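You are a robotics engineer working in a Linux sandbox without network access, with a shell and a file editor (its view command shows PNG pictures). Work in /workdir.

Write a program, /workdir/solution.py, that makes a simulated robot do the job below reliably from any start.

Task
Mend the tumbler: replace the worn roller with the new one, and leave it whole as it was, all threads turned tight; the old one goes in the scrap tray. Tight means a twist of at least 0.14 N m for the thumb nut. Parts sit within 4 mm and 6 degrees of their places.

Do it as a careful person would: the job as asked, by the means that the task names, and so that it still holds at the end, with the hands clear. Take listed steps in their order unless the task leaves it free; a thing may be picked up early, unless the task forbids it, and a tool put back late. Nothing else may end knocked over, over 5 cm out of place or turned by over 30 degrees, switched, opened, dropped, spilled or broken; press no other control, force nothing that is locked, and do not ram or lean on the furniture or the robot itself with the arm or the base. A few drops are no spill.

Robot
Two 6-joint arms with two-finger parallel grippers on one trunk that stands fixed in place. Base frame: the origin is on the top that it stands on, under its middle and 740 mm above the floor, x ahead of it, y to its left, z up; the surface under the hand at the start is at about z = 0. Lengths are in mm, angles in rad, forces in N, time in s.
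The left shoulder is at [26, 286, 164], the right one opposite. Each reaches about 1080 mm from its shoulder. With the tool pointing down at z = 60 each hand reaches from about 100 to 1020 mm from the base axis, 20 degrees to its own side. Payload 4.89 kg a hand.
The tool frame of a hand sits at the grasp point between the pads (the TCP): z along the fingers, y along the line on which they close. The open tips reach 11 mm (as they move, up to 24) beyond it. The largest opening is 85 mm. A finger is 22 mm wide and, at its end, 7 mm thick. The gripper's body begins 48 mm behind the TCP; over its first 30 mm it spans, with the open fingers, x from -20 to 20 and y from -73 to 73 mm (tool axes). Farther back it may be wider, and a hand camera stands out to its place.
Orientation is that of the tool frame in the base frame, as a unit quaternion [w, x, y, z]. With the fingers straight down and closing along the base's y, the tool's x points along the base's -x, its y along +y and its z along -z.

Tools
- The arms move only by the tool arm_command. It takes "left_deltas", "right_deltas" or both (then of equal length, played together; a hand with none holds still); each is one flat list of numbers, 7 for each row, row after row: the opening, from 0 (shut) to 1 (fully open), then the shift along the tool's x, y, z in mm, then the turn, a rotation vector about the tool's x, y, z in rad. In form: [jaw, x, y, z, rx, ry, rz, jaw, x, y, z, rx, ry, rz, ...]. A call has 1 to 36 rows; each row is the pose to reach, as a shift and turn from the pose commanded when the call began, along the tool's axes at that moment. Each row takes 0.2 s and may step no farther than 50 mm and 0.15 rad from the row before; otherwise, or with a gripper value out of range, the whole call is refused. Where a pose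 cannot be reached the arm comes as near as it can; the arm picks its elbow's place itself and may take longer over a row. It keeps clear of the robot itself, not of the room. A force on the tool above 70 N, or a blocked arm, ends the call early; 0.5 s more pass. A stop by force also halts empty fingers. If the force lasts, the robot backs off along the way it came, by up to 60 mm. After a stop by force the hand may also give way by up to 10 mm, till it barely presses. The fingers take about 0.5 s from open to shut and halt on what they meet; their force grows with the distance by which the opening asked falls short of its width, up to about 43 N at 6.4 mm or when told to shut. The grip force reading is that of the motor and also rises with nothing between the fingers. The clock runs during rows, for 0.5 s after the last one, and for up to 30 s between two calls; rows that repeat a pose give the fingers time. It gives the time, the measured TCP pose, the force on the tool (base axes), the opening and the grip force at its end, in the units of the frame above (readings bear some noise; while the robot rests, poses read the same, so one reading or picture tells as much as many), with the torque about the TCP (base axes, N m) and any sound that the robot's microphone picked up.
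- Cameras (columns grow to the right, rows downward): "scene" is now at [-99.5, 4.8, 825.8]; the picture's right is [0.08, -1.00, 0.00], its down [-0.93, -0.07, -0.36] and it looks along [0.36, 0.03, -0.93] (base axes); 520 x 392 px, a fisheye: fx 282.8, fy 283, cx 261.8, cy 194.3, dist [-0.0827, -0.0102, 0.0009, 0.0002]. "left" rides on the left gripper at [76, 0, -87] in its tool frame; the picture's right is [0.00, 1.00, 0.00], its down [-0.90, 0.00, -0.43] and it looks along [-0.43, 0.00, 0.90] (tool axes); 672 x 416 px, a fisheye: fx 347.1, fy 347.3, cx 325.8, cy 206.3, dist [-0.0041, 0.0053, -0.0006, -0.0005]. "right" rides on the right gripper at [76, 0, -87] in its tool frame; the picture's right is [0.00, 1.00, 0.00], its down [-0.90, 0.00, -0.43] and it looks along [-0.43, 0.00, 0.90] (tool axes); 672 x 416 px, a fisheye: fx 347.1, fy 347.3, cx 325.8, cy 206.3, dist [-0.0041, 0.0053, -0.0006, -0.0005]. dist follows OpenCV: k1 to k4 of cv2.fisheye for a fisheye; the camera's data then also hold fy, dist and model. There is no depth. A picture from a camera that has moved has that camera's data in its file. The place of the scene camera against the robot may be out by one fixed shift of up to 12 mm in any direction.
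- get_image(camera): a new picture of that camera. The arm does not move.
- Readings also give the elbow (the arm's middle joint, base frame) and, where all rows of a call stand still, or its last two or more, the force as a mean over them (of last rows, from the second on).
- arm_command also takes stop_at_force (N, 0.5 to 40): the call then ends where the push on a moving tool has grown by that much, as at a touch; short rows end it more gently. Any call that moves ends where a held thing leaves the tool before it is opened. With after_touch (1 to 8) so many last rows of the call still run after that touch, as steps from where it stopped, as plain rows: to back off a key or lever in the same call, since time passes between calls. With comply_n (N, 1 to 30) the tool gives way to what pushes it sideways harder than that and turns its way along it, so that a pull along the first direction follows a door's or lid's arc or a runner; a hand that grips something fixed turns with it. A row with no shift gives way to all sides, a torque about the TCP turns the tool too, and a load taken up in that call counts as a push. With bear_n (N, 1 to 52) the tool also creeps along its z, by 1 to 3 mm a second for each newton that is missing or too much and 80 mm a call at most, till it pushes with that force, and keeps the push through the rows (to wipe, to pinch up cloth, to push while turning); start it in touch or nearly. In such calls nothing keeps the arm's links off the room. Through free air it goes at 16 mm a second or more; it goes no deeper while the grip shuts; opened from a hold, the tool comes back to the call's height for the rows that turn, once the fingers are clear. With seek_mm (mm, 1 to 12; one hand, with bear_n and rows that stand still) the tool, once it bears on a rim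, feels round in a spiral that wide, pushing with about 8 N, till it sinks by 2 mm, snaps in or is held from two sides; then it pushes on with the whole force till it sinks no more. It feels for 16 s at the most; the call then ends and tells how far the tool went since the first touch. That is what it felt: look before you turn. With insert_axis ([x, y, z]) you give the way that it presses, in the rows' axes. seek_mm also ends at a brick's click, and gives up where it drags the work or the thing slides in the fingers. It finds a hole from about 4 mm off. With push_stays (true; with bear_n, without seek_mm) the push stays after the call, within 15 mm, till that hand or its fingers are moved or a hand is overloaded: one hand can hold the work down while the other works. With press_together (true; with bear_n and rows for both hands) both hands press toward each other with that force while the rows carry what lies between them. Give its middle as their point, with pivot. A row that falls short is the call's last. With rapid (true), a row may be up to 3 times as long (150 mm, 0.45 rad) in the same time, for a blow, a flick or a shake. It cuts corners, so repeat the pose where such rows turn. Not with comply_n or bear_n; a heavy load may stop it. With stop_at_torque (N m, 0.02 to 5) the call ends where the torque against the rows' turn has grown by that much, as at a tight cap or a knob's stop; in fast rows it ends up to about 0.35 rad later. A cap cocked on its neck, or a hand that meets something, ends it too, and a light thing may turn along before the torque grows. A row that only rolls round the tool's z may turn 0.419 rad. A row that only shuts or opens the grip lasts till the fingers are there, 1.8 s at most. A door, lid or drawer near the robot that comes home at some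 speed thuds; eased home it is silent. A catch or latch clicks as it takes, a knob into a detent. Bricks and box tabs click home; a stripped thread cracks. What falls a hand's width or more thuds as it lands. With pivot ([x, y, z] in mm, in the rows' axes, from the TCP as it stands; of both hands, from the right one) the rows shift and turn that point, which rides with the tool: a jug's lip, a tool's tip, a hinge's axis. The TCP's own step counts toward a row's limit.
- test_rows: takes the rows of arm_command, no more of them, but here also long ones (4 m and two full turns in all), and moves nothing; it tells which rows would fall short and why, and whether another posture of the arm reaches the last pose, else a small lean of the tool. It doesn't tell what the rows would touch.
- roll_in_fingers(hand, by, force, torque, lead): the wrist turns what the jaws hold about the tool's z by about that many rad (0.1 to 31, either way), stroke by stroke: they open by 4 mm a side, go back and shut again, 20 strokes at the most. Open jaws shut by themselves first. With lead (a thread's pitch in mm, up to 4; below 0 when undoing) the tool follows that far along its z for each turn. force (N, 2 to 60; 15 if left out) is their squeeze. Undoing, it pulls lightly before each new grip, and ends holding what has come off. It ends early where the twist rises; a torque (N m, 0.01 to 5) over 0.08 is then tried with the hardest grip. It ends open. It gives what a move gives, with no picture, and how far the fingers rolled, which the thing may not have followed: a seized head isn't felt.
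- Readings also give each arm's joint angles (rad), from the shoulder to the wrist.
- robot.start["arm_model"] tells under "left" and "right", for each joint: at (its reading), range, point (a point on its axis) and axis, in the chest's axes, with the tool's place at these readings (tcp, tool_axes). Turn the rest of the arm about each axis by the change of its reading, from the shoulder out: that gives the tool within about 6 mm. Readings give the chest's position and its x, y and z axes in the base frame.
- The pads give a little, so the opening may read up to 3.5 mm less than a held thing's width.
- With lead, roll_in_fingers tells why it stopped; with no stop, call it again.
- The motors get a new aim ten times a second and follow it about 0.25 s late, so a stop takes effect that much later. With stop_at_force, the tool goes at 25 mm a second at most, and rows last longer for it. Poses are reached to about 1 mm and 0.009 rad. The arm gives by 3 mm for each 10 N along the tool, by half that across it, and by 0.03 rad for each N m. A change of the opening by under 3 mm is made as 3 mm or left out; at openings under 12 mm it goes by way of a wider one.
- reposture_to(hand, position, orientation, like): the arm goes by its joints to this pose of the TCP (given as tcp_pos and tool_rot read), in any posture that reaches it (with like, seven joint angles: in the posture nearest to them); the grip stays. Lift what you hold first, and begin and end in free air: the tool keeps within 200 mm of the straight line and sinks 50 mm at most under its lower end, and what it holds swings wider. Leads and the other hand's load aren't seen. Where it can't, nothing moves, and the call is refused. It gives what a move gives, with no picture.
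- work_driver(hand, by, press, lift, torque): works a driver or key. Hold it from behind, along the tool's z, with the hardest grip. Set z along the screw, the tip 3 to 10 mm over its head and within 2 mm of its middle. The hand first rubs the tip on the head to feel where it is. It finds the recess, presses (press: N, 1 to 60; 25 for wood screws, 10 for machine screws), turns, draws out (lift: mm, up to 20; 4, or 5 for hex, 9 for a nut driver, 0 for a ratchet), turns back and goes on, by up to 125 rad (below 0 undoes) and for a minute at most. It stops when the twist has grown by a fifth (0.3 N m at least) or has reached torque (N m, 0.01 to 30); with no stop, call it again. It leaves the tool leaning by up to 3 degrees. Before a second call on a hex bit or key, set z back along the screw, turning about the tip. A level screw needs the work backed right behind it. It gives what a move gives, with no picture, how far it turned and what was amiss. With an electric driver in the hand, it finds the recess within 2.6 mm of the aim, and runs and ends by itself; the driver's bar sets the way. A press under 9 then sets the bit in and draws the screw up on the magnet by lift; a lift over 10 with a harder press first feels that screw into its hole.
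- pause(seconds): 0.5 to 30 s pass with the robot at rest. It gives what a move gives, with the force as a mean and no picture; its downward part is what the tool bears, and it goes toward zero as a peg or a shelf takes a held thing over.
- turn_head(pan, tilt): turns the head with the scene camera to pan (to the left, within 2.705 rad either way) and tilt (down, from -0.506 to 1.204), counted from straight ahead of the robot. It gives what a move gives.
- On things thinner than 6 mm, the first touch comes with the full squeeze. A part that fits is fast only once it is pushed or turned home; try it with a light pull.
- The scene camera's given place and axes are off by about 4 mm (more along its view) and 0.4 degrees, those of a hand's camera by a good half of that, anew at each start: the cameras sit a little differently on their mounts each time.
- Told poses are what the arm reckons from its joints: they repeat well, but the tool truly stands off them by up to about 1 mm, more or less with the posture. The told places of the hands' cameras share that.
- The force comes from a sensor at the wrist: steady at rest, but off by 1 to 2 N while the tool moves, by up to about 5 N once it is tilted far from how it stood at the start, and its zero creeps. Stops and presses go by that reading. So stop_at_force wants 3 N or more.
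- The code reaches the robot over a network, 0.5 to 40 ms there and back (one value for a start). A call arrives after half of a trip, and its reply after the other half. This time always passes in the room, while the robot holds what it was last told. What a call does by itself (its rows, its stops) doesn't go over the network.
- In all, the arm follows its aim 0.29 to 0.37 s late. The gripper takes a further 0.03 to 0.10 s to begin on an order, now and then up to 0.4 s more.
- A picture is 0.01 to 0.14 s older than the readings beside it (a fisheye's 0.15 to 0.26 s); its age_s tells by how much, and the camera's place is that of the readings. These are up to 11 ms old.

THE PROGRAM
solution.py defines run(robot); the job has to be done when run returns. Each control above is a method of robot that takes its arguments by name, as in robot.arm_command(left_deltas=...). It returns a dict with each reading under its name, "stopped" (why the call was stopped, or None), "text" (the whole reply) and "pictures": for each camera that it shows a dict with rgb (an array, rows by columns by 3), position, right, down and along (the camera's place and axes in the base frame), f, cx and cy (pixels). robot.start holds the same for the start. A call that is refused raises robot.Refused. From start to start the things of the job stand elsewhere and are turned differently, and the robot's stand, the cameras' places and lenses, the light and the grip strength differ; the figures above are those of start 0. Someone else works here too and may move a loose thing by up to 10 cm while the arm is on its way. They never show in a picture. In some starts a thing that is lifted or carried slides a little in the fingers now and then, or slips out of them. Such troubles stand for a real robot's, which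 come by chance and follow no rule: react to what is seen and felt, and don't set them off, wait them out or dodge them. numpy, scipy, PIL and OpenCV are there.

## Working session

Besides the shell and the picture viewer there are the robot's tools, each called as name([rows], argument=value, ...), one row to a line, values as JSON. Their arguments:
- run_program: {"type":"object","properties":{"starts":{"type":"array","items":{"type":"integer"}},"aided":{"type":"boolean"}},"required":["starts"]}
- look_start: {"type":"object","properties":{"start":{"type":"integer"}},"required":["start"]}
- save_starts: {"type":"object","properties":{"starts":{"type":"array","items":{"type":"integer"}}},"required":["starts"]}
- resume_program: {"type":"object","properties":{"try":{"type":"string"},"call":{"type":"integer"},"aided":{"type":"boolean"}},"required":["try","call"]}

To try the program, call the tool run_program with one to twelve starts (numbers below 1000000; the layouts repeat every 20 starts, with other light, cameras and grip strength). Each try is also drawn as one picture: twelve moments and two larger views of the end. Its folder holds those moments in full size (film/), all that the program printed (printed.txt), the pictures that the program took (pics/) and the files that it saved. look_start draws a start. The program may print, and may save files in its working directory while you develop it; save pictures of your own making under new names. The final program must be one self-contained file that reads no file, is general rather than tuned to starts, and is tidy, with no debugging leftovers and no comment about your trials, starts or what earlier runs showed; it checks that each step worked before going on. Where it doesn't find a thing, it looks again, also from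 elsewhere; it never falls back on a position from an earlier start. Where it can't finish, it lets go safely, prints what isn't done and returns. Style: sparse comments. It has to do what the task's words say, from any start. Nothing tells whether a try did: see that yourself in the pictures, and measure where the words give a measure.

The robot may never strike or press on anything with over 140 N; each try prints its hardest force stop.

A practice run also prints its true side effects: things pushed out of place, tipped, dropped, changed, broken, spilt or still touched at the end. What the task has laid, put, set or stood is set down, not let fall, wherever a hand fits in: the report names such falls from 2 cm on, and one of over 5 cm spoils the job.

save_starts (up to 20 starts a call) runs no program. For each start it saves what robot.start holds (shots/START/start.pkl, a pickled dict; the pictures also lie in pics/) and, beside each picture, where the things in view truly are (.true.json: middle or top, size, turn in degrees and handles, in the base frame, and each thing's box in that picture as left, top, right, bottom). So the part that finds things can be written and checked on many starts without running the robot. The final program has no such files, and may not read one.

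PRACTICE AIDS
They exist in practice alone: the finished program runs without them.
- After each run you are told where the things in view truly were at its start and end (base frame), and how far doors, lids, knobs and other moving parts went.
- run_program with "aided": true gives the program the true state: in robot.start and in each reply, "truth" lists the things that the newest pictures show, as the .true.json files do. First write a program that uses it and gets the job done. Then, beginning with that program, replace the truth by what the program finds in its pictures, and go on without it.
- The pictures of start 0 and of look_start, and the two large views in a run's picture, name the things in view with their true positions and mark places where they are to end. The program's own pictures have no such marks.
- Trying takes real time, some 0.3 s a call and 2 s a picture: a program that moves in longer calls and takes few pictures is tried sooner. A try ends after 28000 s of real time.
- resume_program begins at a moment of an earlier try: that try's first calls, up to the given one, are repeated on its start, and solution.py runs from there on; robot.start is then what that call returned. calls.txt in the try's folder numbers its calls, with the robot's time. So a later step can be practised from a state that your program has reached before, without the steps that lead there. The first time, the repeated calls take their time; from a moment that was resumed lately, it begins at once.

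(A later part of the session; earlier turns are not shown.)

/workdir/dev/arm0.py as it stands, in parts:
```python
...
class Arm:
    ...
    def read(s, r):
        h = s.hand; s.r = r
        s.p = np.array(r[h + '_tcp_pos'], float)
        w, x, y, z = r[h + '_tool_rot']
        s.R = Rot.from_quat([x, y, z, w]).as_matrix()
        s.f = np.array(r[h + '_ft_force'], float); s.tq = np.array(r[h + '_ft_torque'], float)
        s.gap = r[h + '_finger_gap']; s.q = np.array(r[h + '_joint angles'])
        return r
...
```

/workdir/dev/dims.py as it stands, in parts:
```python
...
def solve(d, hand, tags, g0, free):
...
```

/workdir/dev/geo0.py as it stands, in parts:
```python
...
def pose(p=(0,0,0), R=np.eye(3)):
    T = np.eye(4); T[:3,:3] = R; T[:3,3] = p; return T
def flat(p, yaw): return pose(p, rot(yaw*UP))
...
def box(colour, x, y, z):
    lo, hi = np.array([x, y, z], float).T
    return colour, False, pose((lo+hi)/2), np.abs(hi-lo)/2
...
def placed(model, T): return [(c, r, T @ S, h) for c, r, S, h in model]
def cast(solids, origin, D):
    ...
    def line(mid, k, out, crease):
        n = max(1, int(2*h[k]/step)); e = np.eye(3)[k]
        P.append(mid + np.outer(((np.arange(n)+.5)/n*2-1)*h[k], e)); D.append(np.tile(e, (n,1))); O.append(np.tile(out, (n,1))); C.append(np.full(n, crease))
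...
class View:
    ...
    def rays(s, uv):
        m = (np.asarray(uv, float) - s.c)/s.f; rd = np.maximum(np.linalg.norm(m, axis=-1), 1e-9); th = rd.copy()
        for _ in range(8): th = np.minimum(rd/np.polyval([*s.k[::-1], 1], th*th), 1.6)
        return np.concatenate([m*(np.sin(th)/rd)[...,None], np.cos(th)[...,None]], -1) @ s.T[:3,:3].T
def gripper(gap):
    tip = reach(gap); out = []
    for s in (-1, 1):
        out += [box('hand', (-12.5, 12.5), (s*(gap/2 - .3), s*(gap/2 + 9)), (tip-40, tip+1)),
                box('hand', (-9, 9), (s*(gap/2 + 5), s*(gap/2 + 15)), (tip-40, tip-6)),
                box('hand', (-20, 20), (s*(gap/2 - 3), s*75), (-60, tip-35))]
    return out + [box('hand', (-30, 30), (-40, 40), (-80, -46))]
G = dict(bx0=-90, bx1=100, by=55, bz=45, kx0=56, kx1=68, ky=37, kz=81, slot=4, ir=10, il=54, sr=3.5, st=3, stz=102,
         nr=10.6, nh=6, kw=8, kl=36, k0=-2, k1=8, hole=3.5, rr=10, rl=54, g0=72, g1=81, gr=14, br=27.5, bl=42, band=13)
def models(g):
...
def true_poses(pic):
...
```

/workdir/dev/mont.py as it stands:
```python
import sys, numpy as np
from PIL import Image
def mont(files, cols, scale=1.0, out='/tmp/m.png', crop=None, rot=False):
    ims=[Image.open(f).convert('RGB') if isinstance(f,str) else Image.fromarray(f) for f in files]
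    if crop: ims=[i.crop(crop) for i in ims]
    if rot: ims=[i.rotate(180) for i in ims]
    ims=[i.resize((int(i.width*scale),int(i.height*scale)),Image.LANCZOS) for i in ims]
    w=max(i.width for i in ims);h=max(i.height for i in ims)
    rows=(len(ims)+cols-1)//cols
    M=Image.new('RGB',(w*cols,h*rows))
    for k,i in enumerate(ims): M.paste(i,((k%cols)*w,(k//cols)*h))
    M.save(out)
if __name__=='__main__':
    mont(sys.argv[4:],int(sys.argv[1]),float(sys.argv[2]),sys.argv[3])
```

View /tmp/m.png

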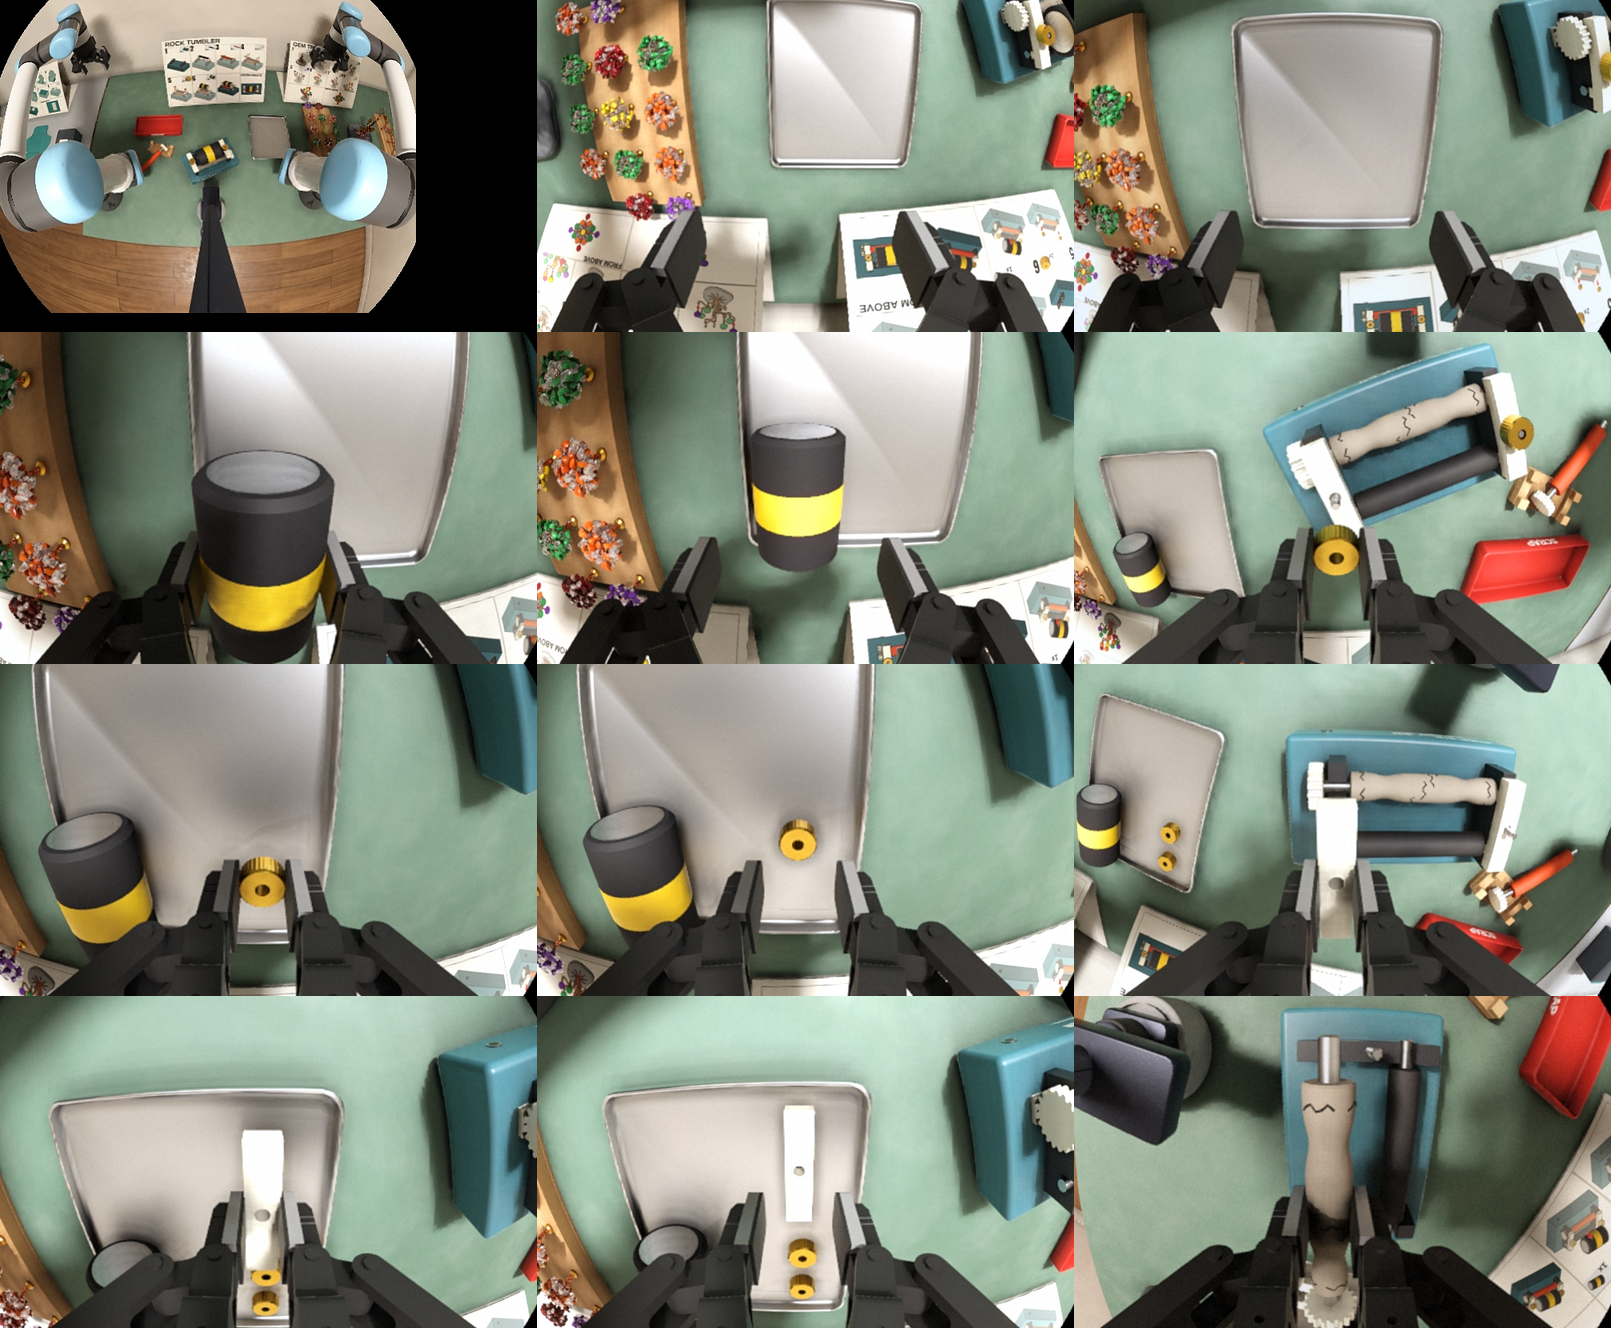

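```bash
cd /workdir/dev; cat > col.py <<'E'
from geo0 import *
import dims
G.update(bz=47,ky=40,kz=80.5,sr=3,stz=101.5,nr=10.4,gr=15,g0=71.5,g1=80.5,br=28,band=12,bl=41)
out={};mounts={}
for d in sorted(glob.glob('../runs/006_start*')):
    L=pickle.load(open(d+'/log.pkl','rb'))
    for hand in ('right','left'):
        x,H,e,_,(mount,S)=dims.solve(d,hand,['cal'],G,[]); mounts[d,hand]=mount
    M=models(G)
    for l in L[1:]:
        v=View(l,mounts[d,l['hand']])
        S=[s for n,T in true_poses(l) if 'held' not in l['tag'] or T[2,3]<l['p'][2]-45 for s in placed(M[n],T)]
        for t in l['truth']:
            if t['name']=='steel parts tray' and 'centre' in t: S+=placed([box('tray',(-90,90),(-75,75),(0,4))],flat([*t['centre'][:2],0],0))
            if t['name']=='scrap tray' and 'centre' in t: S+=placed([box('red',(-100,100),(-42,42),(0,26))],flat([*t['centre'][:2],0],np.radians(t['yaw'])))
        if 'held' in l['tag'] or l['tag']=='worn scrap': continue
        S+=[box('table',(120,400),(-400,300),(-2,0))]+placed(gripper(l['gap']),pose(l['p'],l['R']))
        g=np.stack(np.meshgrid(np.arange(0,672,3),np.arange(0,300,3)),-1)
        who,_=cast(S,v.T[:3,3],v.rays(g.reshape(-1,2))); col=np.array([s[0] for s in S]+['none'])[who].reshape(g.shape[:2])
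        im=cv2.GaussianBlur(l['rgb'],(0,0),1)[0:300:3,::3]
        for c in set(col.ravel()):
            m=cv2.erode((col==c).astype(np.uint8),np.ones((3,3)))>0
            p=im[m]
            if len(p): out.setdefault(c,[]).append(p[np.random.permutation(len(p))[:150]])
pickle.dump(({c:np.concatenate(v) for c,v in out.items()},mounts),open('col.pkl','wb'))
print(L[5]['truth'][:3])
for c,v in out.items():
    p=np.concatenate(v); hsv=cv2.cvtColor(p[None].astype(np.float32)/255,cv2.COLOR_RGB2HSV)[0]
    h=(hsv[:,0]+60)%360-60
    print(c,len(p),'H',np.percentile(h,[2,10,50,90,98]).round(),'S',np.percentile(hsv[:,1],[2,10,50,90,98]).round(2),'V',np.percentile(hsv[:,2],[2,10,50,90,98]).round(2))
E
time python col.py
```

```text
[{'name': 'rock tumbler base', 'centre': [217.0, -13.0, 51.0], 'size': [190.0, 110.0, 102.0], 'yaw': -89.0, 'tilt': 0, 'foot_top_z': [0.0, 102.0]}, {'name': 'black idle roller', 'centre': [239.0, -8.0, 70.0], 'size': [142.0, 20.0, 20.0], 'yaw': -89.0, 'tilt': 0, 'foot_top_z': [60.0, 80.0]}, {'name': 'new roller', 'centre': [221.0, 187.0, 17.0], 'size': [152.0, 29.0, 29.0], 'yaw': 161.0, 'tilt': 2, 'foot_top_z': [0.0, 34.0]}]
orange 14728 H [10. 11. 14. 16. 18.] S [0.57 0.69 0.84 0.91 0.93] V [0.4  0.63 0.93 1.   1.  ]
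black 32570 H [-30.   0.  24. 180. 217.] S [0.02 0.05 0.19 0.32 0.47] V [0.05 0.08 0.21 0.38 0.61]
hand 37200 H [  4.  24.  42. 129. 183.] S [0.03 0.09 0.2  0.37 0.81] V [0.09 0.16 0.43 0.77 0.96]
yellow 12032 H [41. 42. 46. 60. 60.] S [0.2  0.46 0.84 0.89 0.91] V [0.58 0.74 0.94 1.   1.  ]
table 37200 H [ 27.  58.  89. 137. 168.] S [0.11 0.14 0.19 0.25 0.45] V [0.22 0.37 0.57 0.75 0.88]
teal 35241 H [ 90. 153. 177. 193. 197.] S [0.08 0.17 0.31 0.43 0.49] V [0.08 0.17 0.4  0.65 0.8 ]
tray 24240 H [15. 23. 30. 35. 39.] S [0.03 0.09 0.19 0.26 0.34] V [0.4  0.51 0.69 0.85 0.94]
white 27324 H [  0.   0.  38.  60. 180.] S [0.   0.   0.13 0.28 0.35] V [0.35 0.51 0.94 1.   1.  ]
none 37200 H [ 15.  28.  79. 137. 178.] S [0.06 0.13 0.22 0.56 0.68] V [0.14 0.24 0.5  0.84 0.98]
brass 14501 H [27. 34. 38. 42. 49.] S [0.26 0.65 0.78 0.84 0.93] V [0.2  0.39 0.67 0.94 1.  ]
tan 12300 H [25. 28. 31. 38. 72.] S [0.04 0.15 0.27 0.37 0.42] V [0.19 0.37 0.67 0.89 0.96]
red 10281 H [ 2.  3.  4.  8. 28.] S [0.28 0.64 0.81 0.86 0.89] V [0.18 0.31 0.65 0.95 1.  ]
steel 2303 H [ 12.  22.  30. 189. 210.] S [0.01 0.03 0.14 0.25 0.33] V [0.22 0.35 0.68 0.93 0.98]
real	0m36.797s
user	0m43.812s
sys	0m0.501s
```

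```bash
cd /workdir/dev; cat > col2.py <<'E'
import pickle,numpy as np,cv2
C,_=pickle.load(open('col.pkl','rb'))
ims=[]
for c in ['table','teal','tray','white','tan','black','brass','yellow','orange','red']:
    p=C[c].astype(float)+6
    a=np.log(p[:,0]/p[:,1]); b=np.log(p[:,2]/p[:,1])
    big=c in('brass','yellow','orange','red')
    s=80 if big else 260
    im=np.full((320,320,3),255 if c not in('white','tray') else 90,np.uint8)
    cv2.line(im,(160,0),(160,320),(200,0,200));cv2.line(im,(0,160),(320,160),(200,0,200))
    u=np.clip((160+a*s).astype(int),0,319);v=np.clip((160-b*s).astype(int),0,319)
    im[v,u]=C[c]; cv2.putText(im,c,(5,20),0,.6,(255,0,255),1)
    ims.append(im)
from mont import mont
mont(ims,5,1,'/tmp/m.png')
import glob
ims=[]
for i in range(20):
    s=pickle.load(open('../shots/%d/start.pkl'%i,'rb'))
    ims.append(s['pictures']['scene']['rgb'])
mont(ims,5,.62,'/tmp/m2.png')
E
python col2.py
```

```text
(no output)
```

View /tmp/m.png

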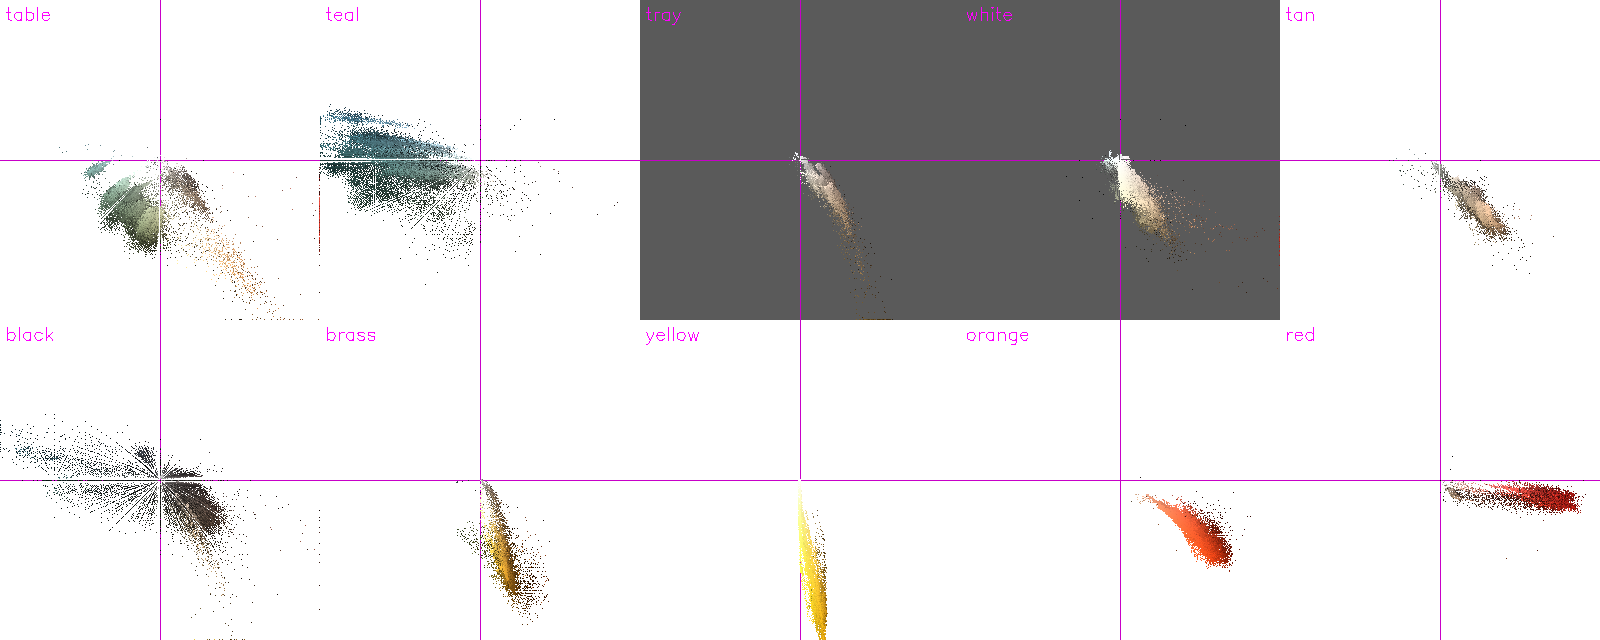

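View /tmp/m2.png

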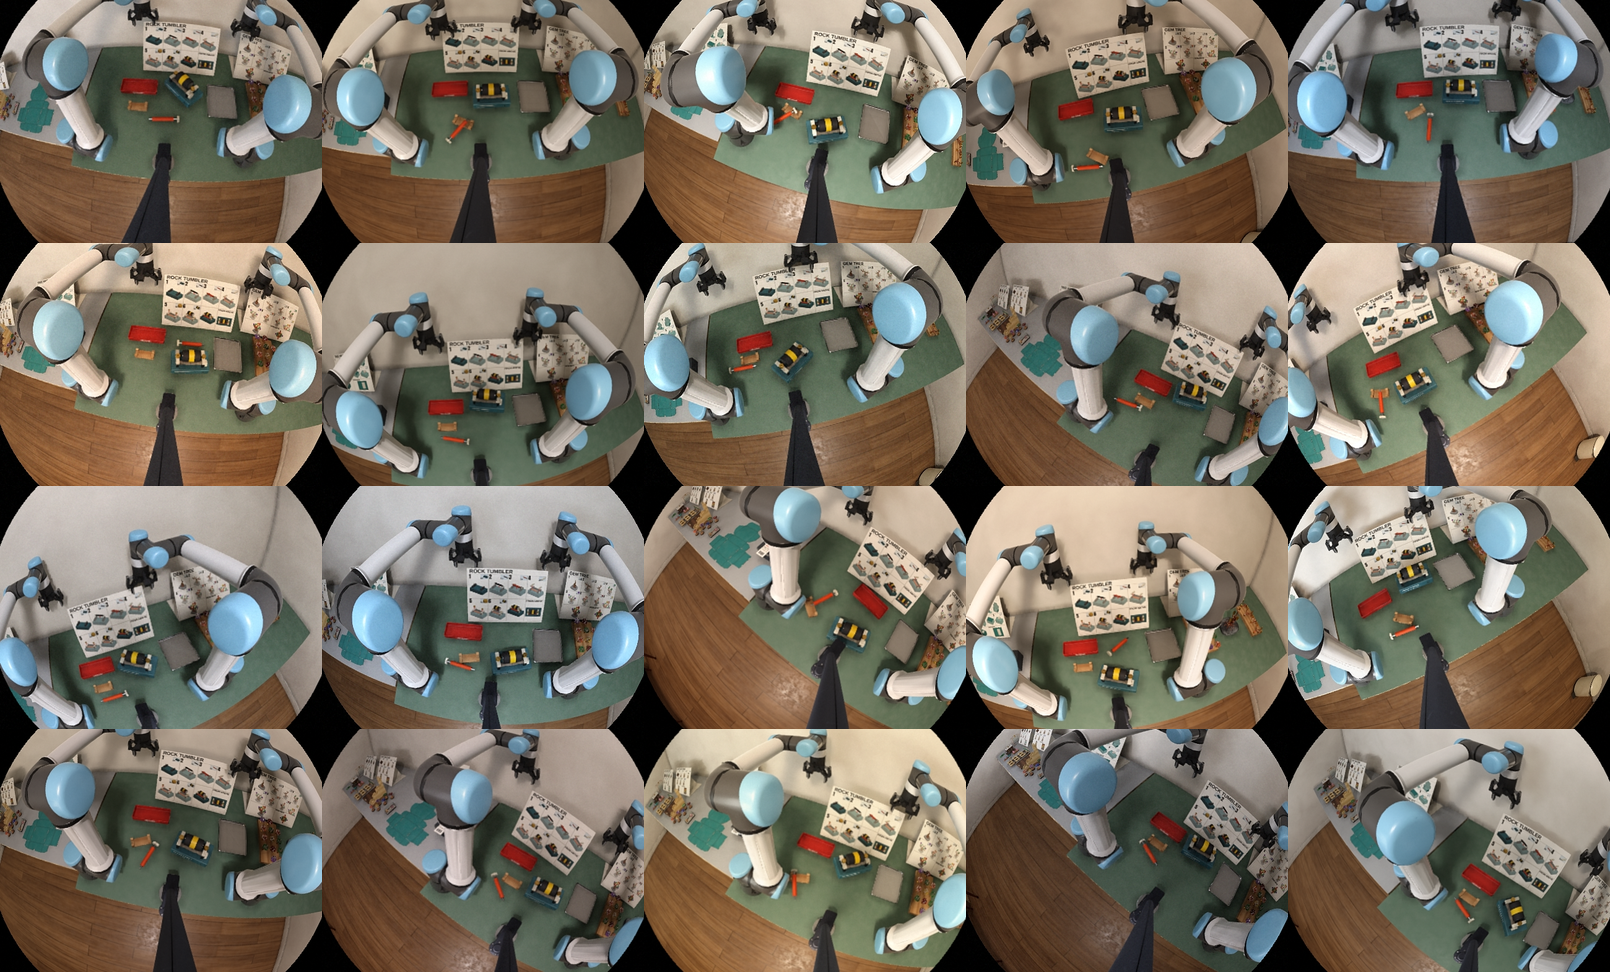

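```bash
cd /workdir/dev; cat > col3.py <<'E'
from geo0 import *
G.update(bz=47,ky=40,kz=80.5,sr=3,stz=101.5,nr=10.4,gr=15,g0=71.5,g1=80.5,br=28,band=12,bl=41)
_,mounts=pickle.load(open('col.pkl','rb'))
def balance(rgb):
    im=cv2.GaussianBlur(rgb.astype(np.float32),(0,0),.7)
    r,g,b=im[::3,::3].reshape(-1,3).T+1
    mat=(g*g>1.17*r*b)&(g>1.03*b)&(g>.95*r)&(g>40)
    ref=np.array([np.median((r/g)[mat]),1,np.median((b/g)[mat])]); lev=np.median(g[mat])
    return im/ref*[.84,1,.88]/lev, ref, lev, mat.mean()
out={}
for d in sorted(glob.glob('../runs/006_start*')):
    L=pickle.load(open(d+'/log.pkl','rb'))
    M=models(G); refs={}
    for l in L:
        im,ref,lev,fr=balance(l['rgb']); refs.setdefault(l.get('hand','scene'),[]).append([ref[0],ref[2],lev,fr])
        v=View(l,mounts.get((d,l.get('hand')),np.eye(4)))
        if 'held' in l['tag'] or l['tag'] in('worn scrap','scene'): continue
        S=[s for n,T in true_poses(l) for s in placed(M[n],T)]
        for t in l['truth']:
            if t['name']=='steel parts tray' and 'centre' in t: S+=placed([box('tray',(-90,90),(-75,75),(0,4))],flat([*t['centre'][:2],0],0))+placed([box('x',(-110,110),(-100,100),(0,3))],flat([*t['centre'][:2],0],0))
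            if t['name']=='scrap tray' and 'centre' in t: S+=placed([box('red',(-100,100),(-42,42),(0,26))],flat([*t['centre'][:2],0],np.radians(t['yaw'])))
        S+=[box('table',(120,400),(-200,100),(-2,0))]+placed(gripper(l['gap']),pose(l['p'],l['R']))
        g=np.stack(np.meshgrid(np.arange(0,672,3),np.arange(0,300,3)),-1)
        who,_=cast(S,v.T[:3,3],v.rays(g.reshape(-1,2))); col=np.array([s[0] for s in S]+['none'])[who].reshape(g.shape[:2])
        im=im[0:300:3,::3]
        for c in set(col.ravel()):
            m=cv2.erode((col==c).astype(np.uint8),np.ones((3,3)))>0
            p=im[m]
            if len(p): out.setdefault(c,[]).append(p[np.random.permutation(len(p))[:150]])
    print(d[-7:],' '.join('%s %s %s'%(k,np.min(v,0).round(2),np.max(v,0).round(2)) for k,v in refs.items() if k!='left'))
for c,v in out.items():
    p=np.concatenate(v); hsv=cv2.cvtColor(p[None].astype(np.float32),cv2.COLOR_RGB2HSV)[0]
    h=(hsv[:,0]+60)%360-60
    print(c,len(p),'H',np.percentile(h,[2,10,50,90,98]).round(),'S',np.percentile(hsv[:,1],[2,10,50,90,98]).round(2),'V',np.percentile(hsv[:,2],[2,10,50,90,98]).round(2))
E
python -c "
import numpy as np; np.set_printoptions(suppress=True,linewidth=200); exec(open('col3.py').read())"
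```

```text
start13 scene [  0.91   0.78 112.69   0.19] [  0.91   0.78 112.69   0.19] right [ 0.93  0.75 82.93  0.29] [  0.94   0.84 212.57   0.61]
start14 scene [ 0.85  0.79 84.1   0.19] [ 0.85  0.79 84.1   0.19] right [ 0.87  0.8  82.46  0.23] [  0.9    0.84 163.85   0.49]
start15 scene [ 0.86  0.83 79.47  0.19] [ 0.86  0.83 79.47  0.19] right [ 0.83  0.8  71.03  0.29] [  0.84   0.89 154.49   0.57]
_start2 scene [  0.87   0.82 124.76   0.21] [  0.87   0.82 124.76   0.21] right [  0.84   0.85 116.49   0.29] [  0.87   0.91 225.42   0.55]
_start4 scene [ 0.8   0.91 95.98  0.18] [ 0.8   0.91 95.98  0.18] right [ 0.87  0.81 66.54  0.12] [  0.91   0.88 159.99   0.45]
_start5 scene [  0.95   0.75 108.1    0.19] [  0.95   0.75 108.1    0.19] right [ 0.93  0.73 70.98  0.27] [  0.96   0.8  156.71   0.57]
_start8 scene [ 0.87  0.79 89.88  0.2 ] [ 0.87  0.79 89.88  0.2 ] right [ 0.89  0.77 77.67  0.29] [  0.91   0.83 161.85   0.53]
_start9 scene [  0.9    0.78 115.43   0.2 ] [  0.9    0.78 115.43   0.2 ] right [ 0.93  0.74 85.19  0.29] [  0.95   0.79 186.64   0.62]
teal 35241 H [143. 176. 191. 195. 198.] S [0.17 0.26 0.38 0.47 0.51] V [0.15 0.34 0.77 1.18 1.47]
hand 37200 H [-10.  21.  90. 194. 247.] S [0.01 0.04 0.15 0.3  0.78] V [0.16 0.27 0.76 1.34 1.82]
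black 32570 H [-48. -24.  24. 227. 284.] S [0.02 0.03 0.08 0.27 0.49] V [0.09 0.16 0.37 0.61 1.08]
yellow 12032 H [44. 46. 49. 66. 89.] S [0.16 0.42 0.81 0.87 0.9 ] V [1.05 1.25 1.69 2.45 2.68]
orange 14728 H [10. 12. 14. 17. 19.] S [0.48 0.63 0.81 0.89 0.92] V [0.69 0.99 1.46 1.81 2.11]
none 37200 H [ 19.  31. 130. 148. 213.] S [0.03 0.11 0.17 0.48 0.65] V [0.27 0.47 0.99 1.35 1.73]
table 36939 H [100. 118. 136. 145. 153.] S [0.13 0.14 0.16 0.19 0.23] V [0.44 0.69 1.06 1.31 1.66]
white 27326 H [ 24.  38.  65. 210. 217.] S [0.01 0.03 0.1  0.19 0.25] V [0.64 0.94 1.55 1.95 2.19]
x 25645 H [-17.  22. 125. 145. 248.] S [0.02 0.04 0.15 0.19 0.23] V [0.36 0.6  0.9  1.24 1.71]
tray 24175 H [-39.  -4.  30. 228. 281.] S [0.01 0.02 0.06 0.13 0.23] V [0.73 0.94 1.19 1.59 2.16]
brass 14501 H [28. 37. 41. 46. 58.] S [0.11 0.62 0.75 0.82 0.95] V [0.35 0.64 1.16 1.68 2.17]
tan 12300 H [25. 29. 36. 43. 50.] S [0.07 0.11 0.17 0.25 0.31] V [0.35 0.63 1.11 1.38 1.56]
red 10281 H [ 1.  2.  4.  7. 31.] S [0.17 0.6  0.78 0.84 0.88] V [0.3  0.51 1.07 1.48 1.68]
steel 2303 H [-24.  20.  65. 219. 271.] S [0.01 0.02 0.07 0.15 0.31] V [0.44 0.68 1.14 1.71 2.08]
```

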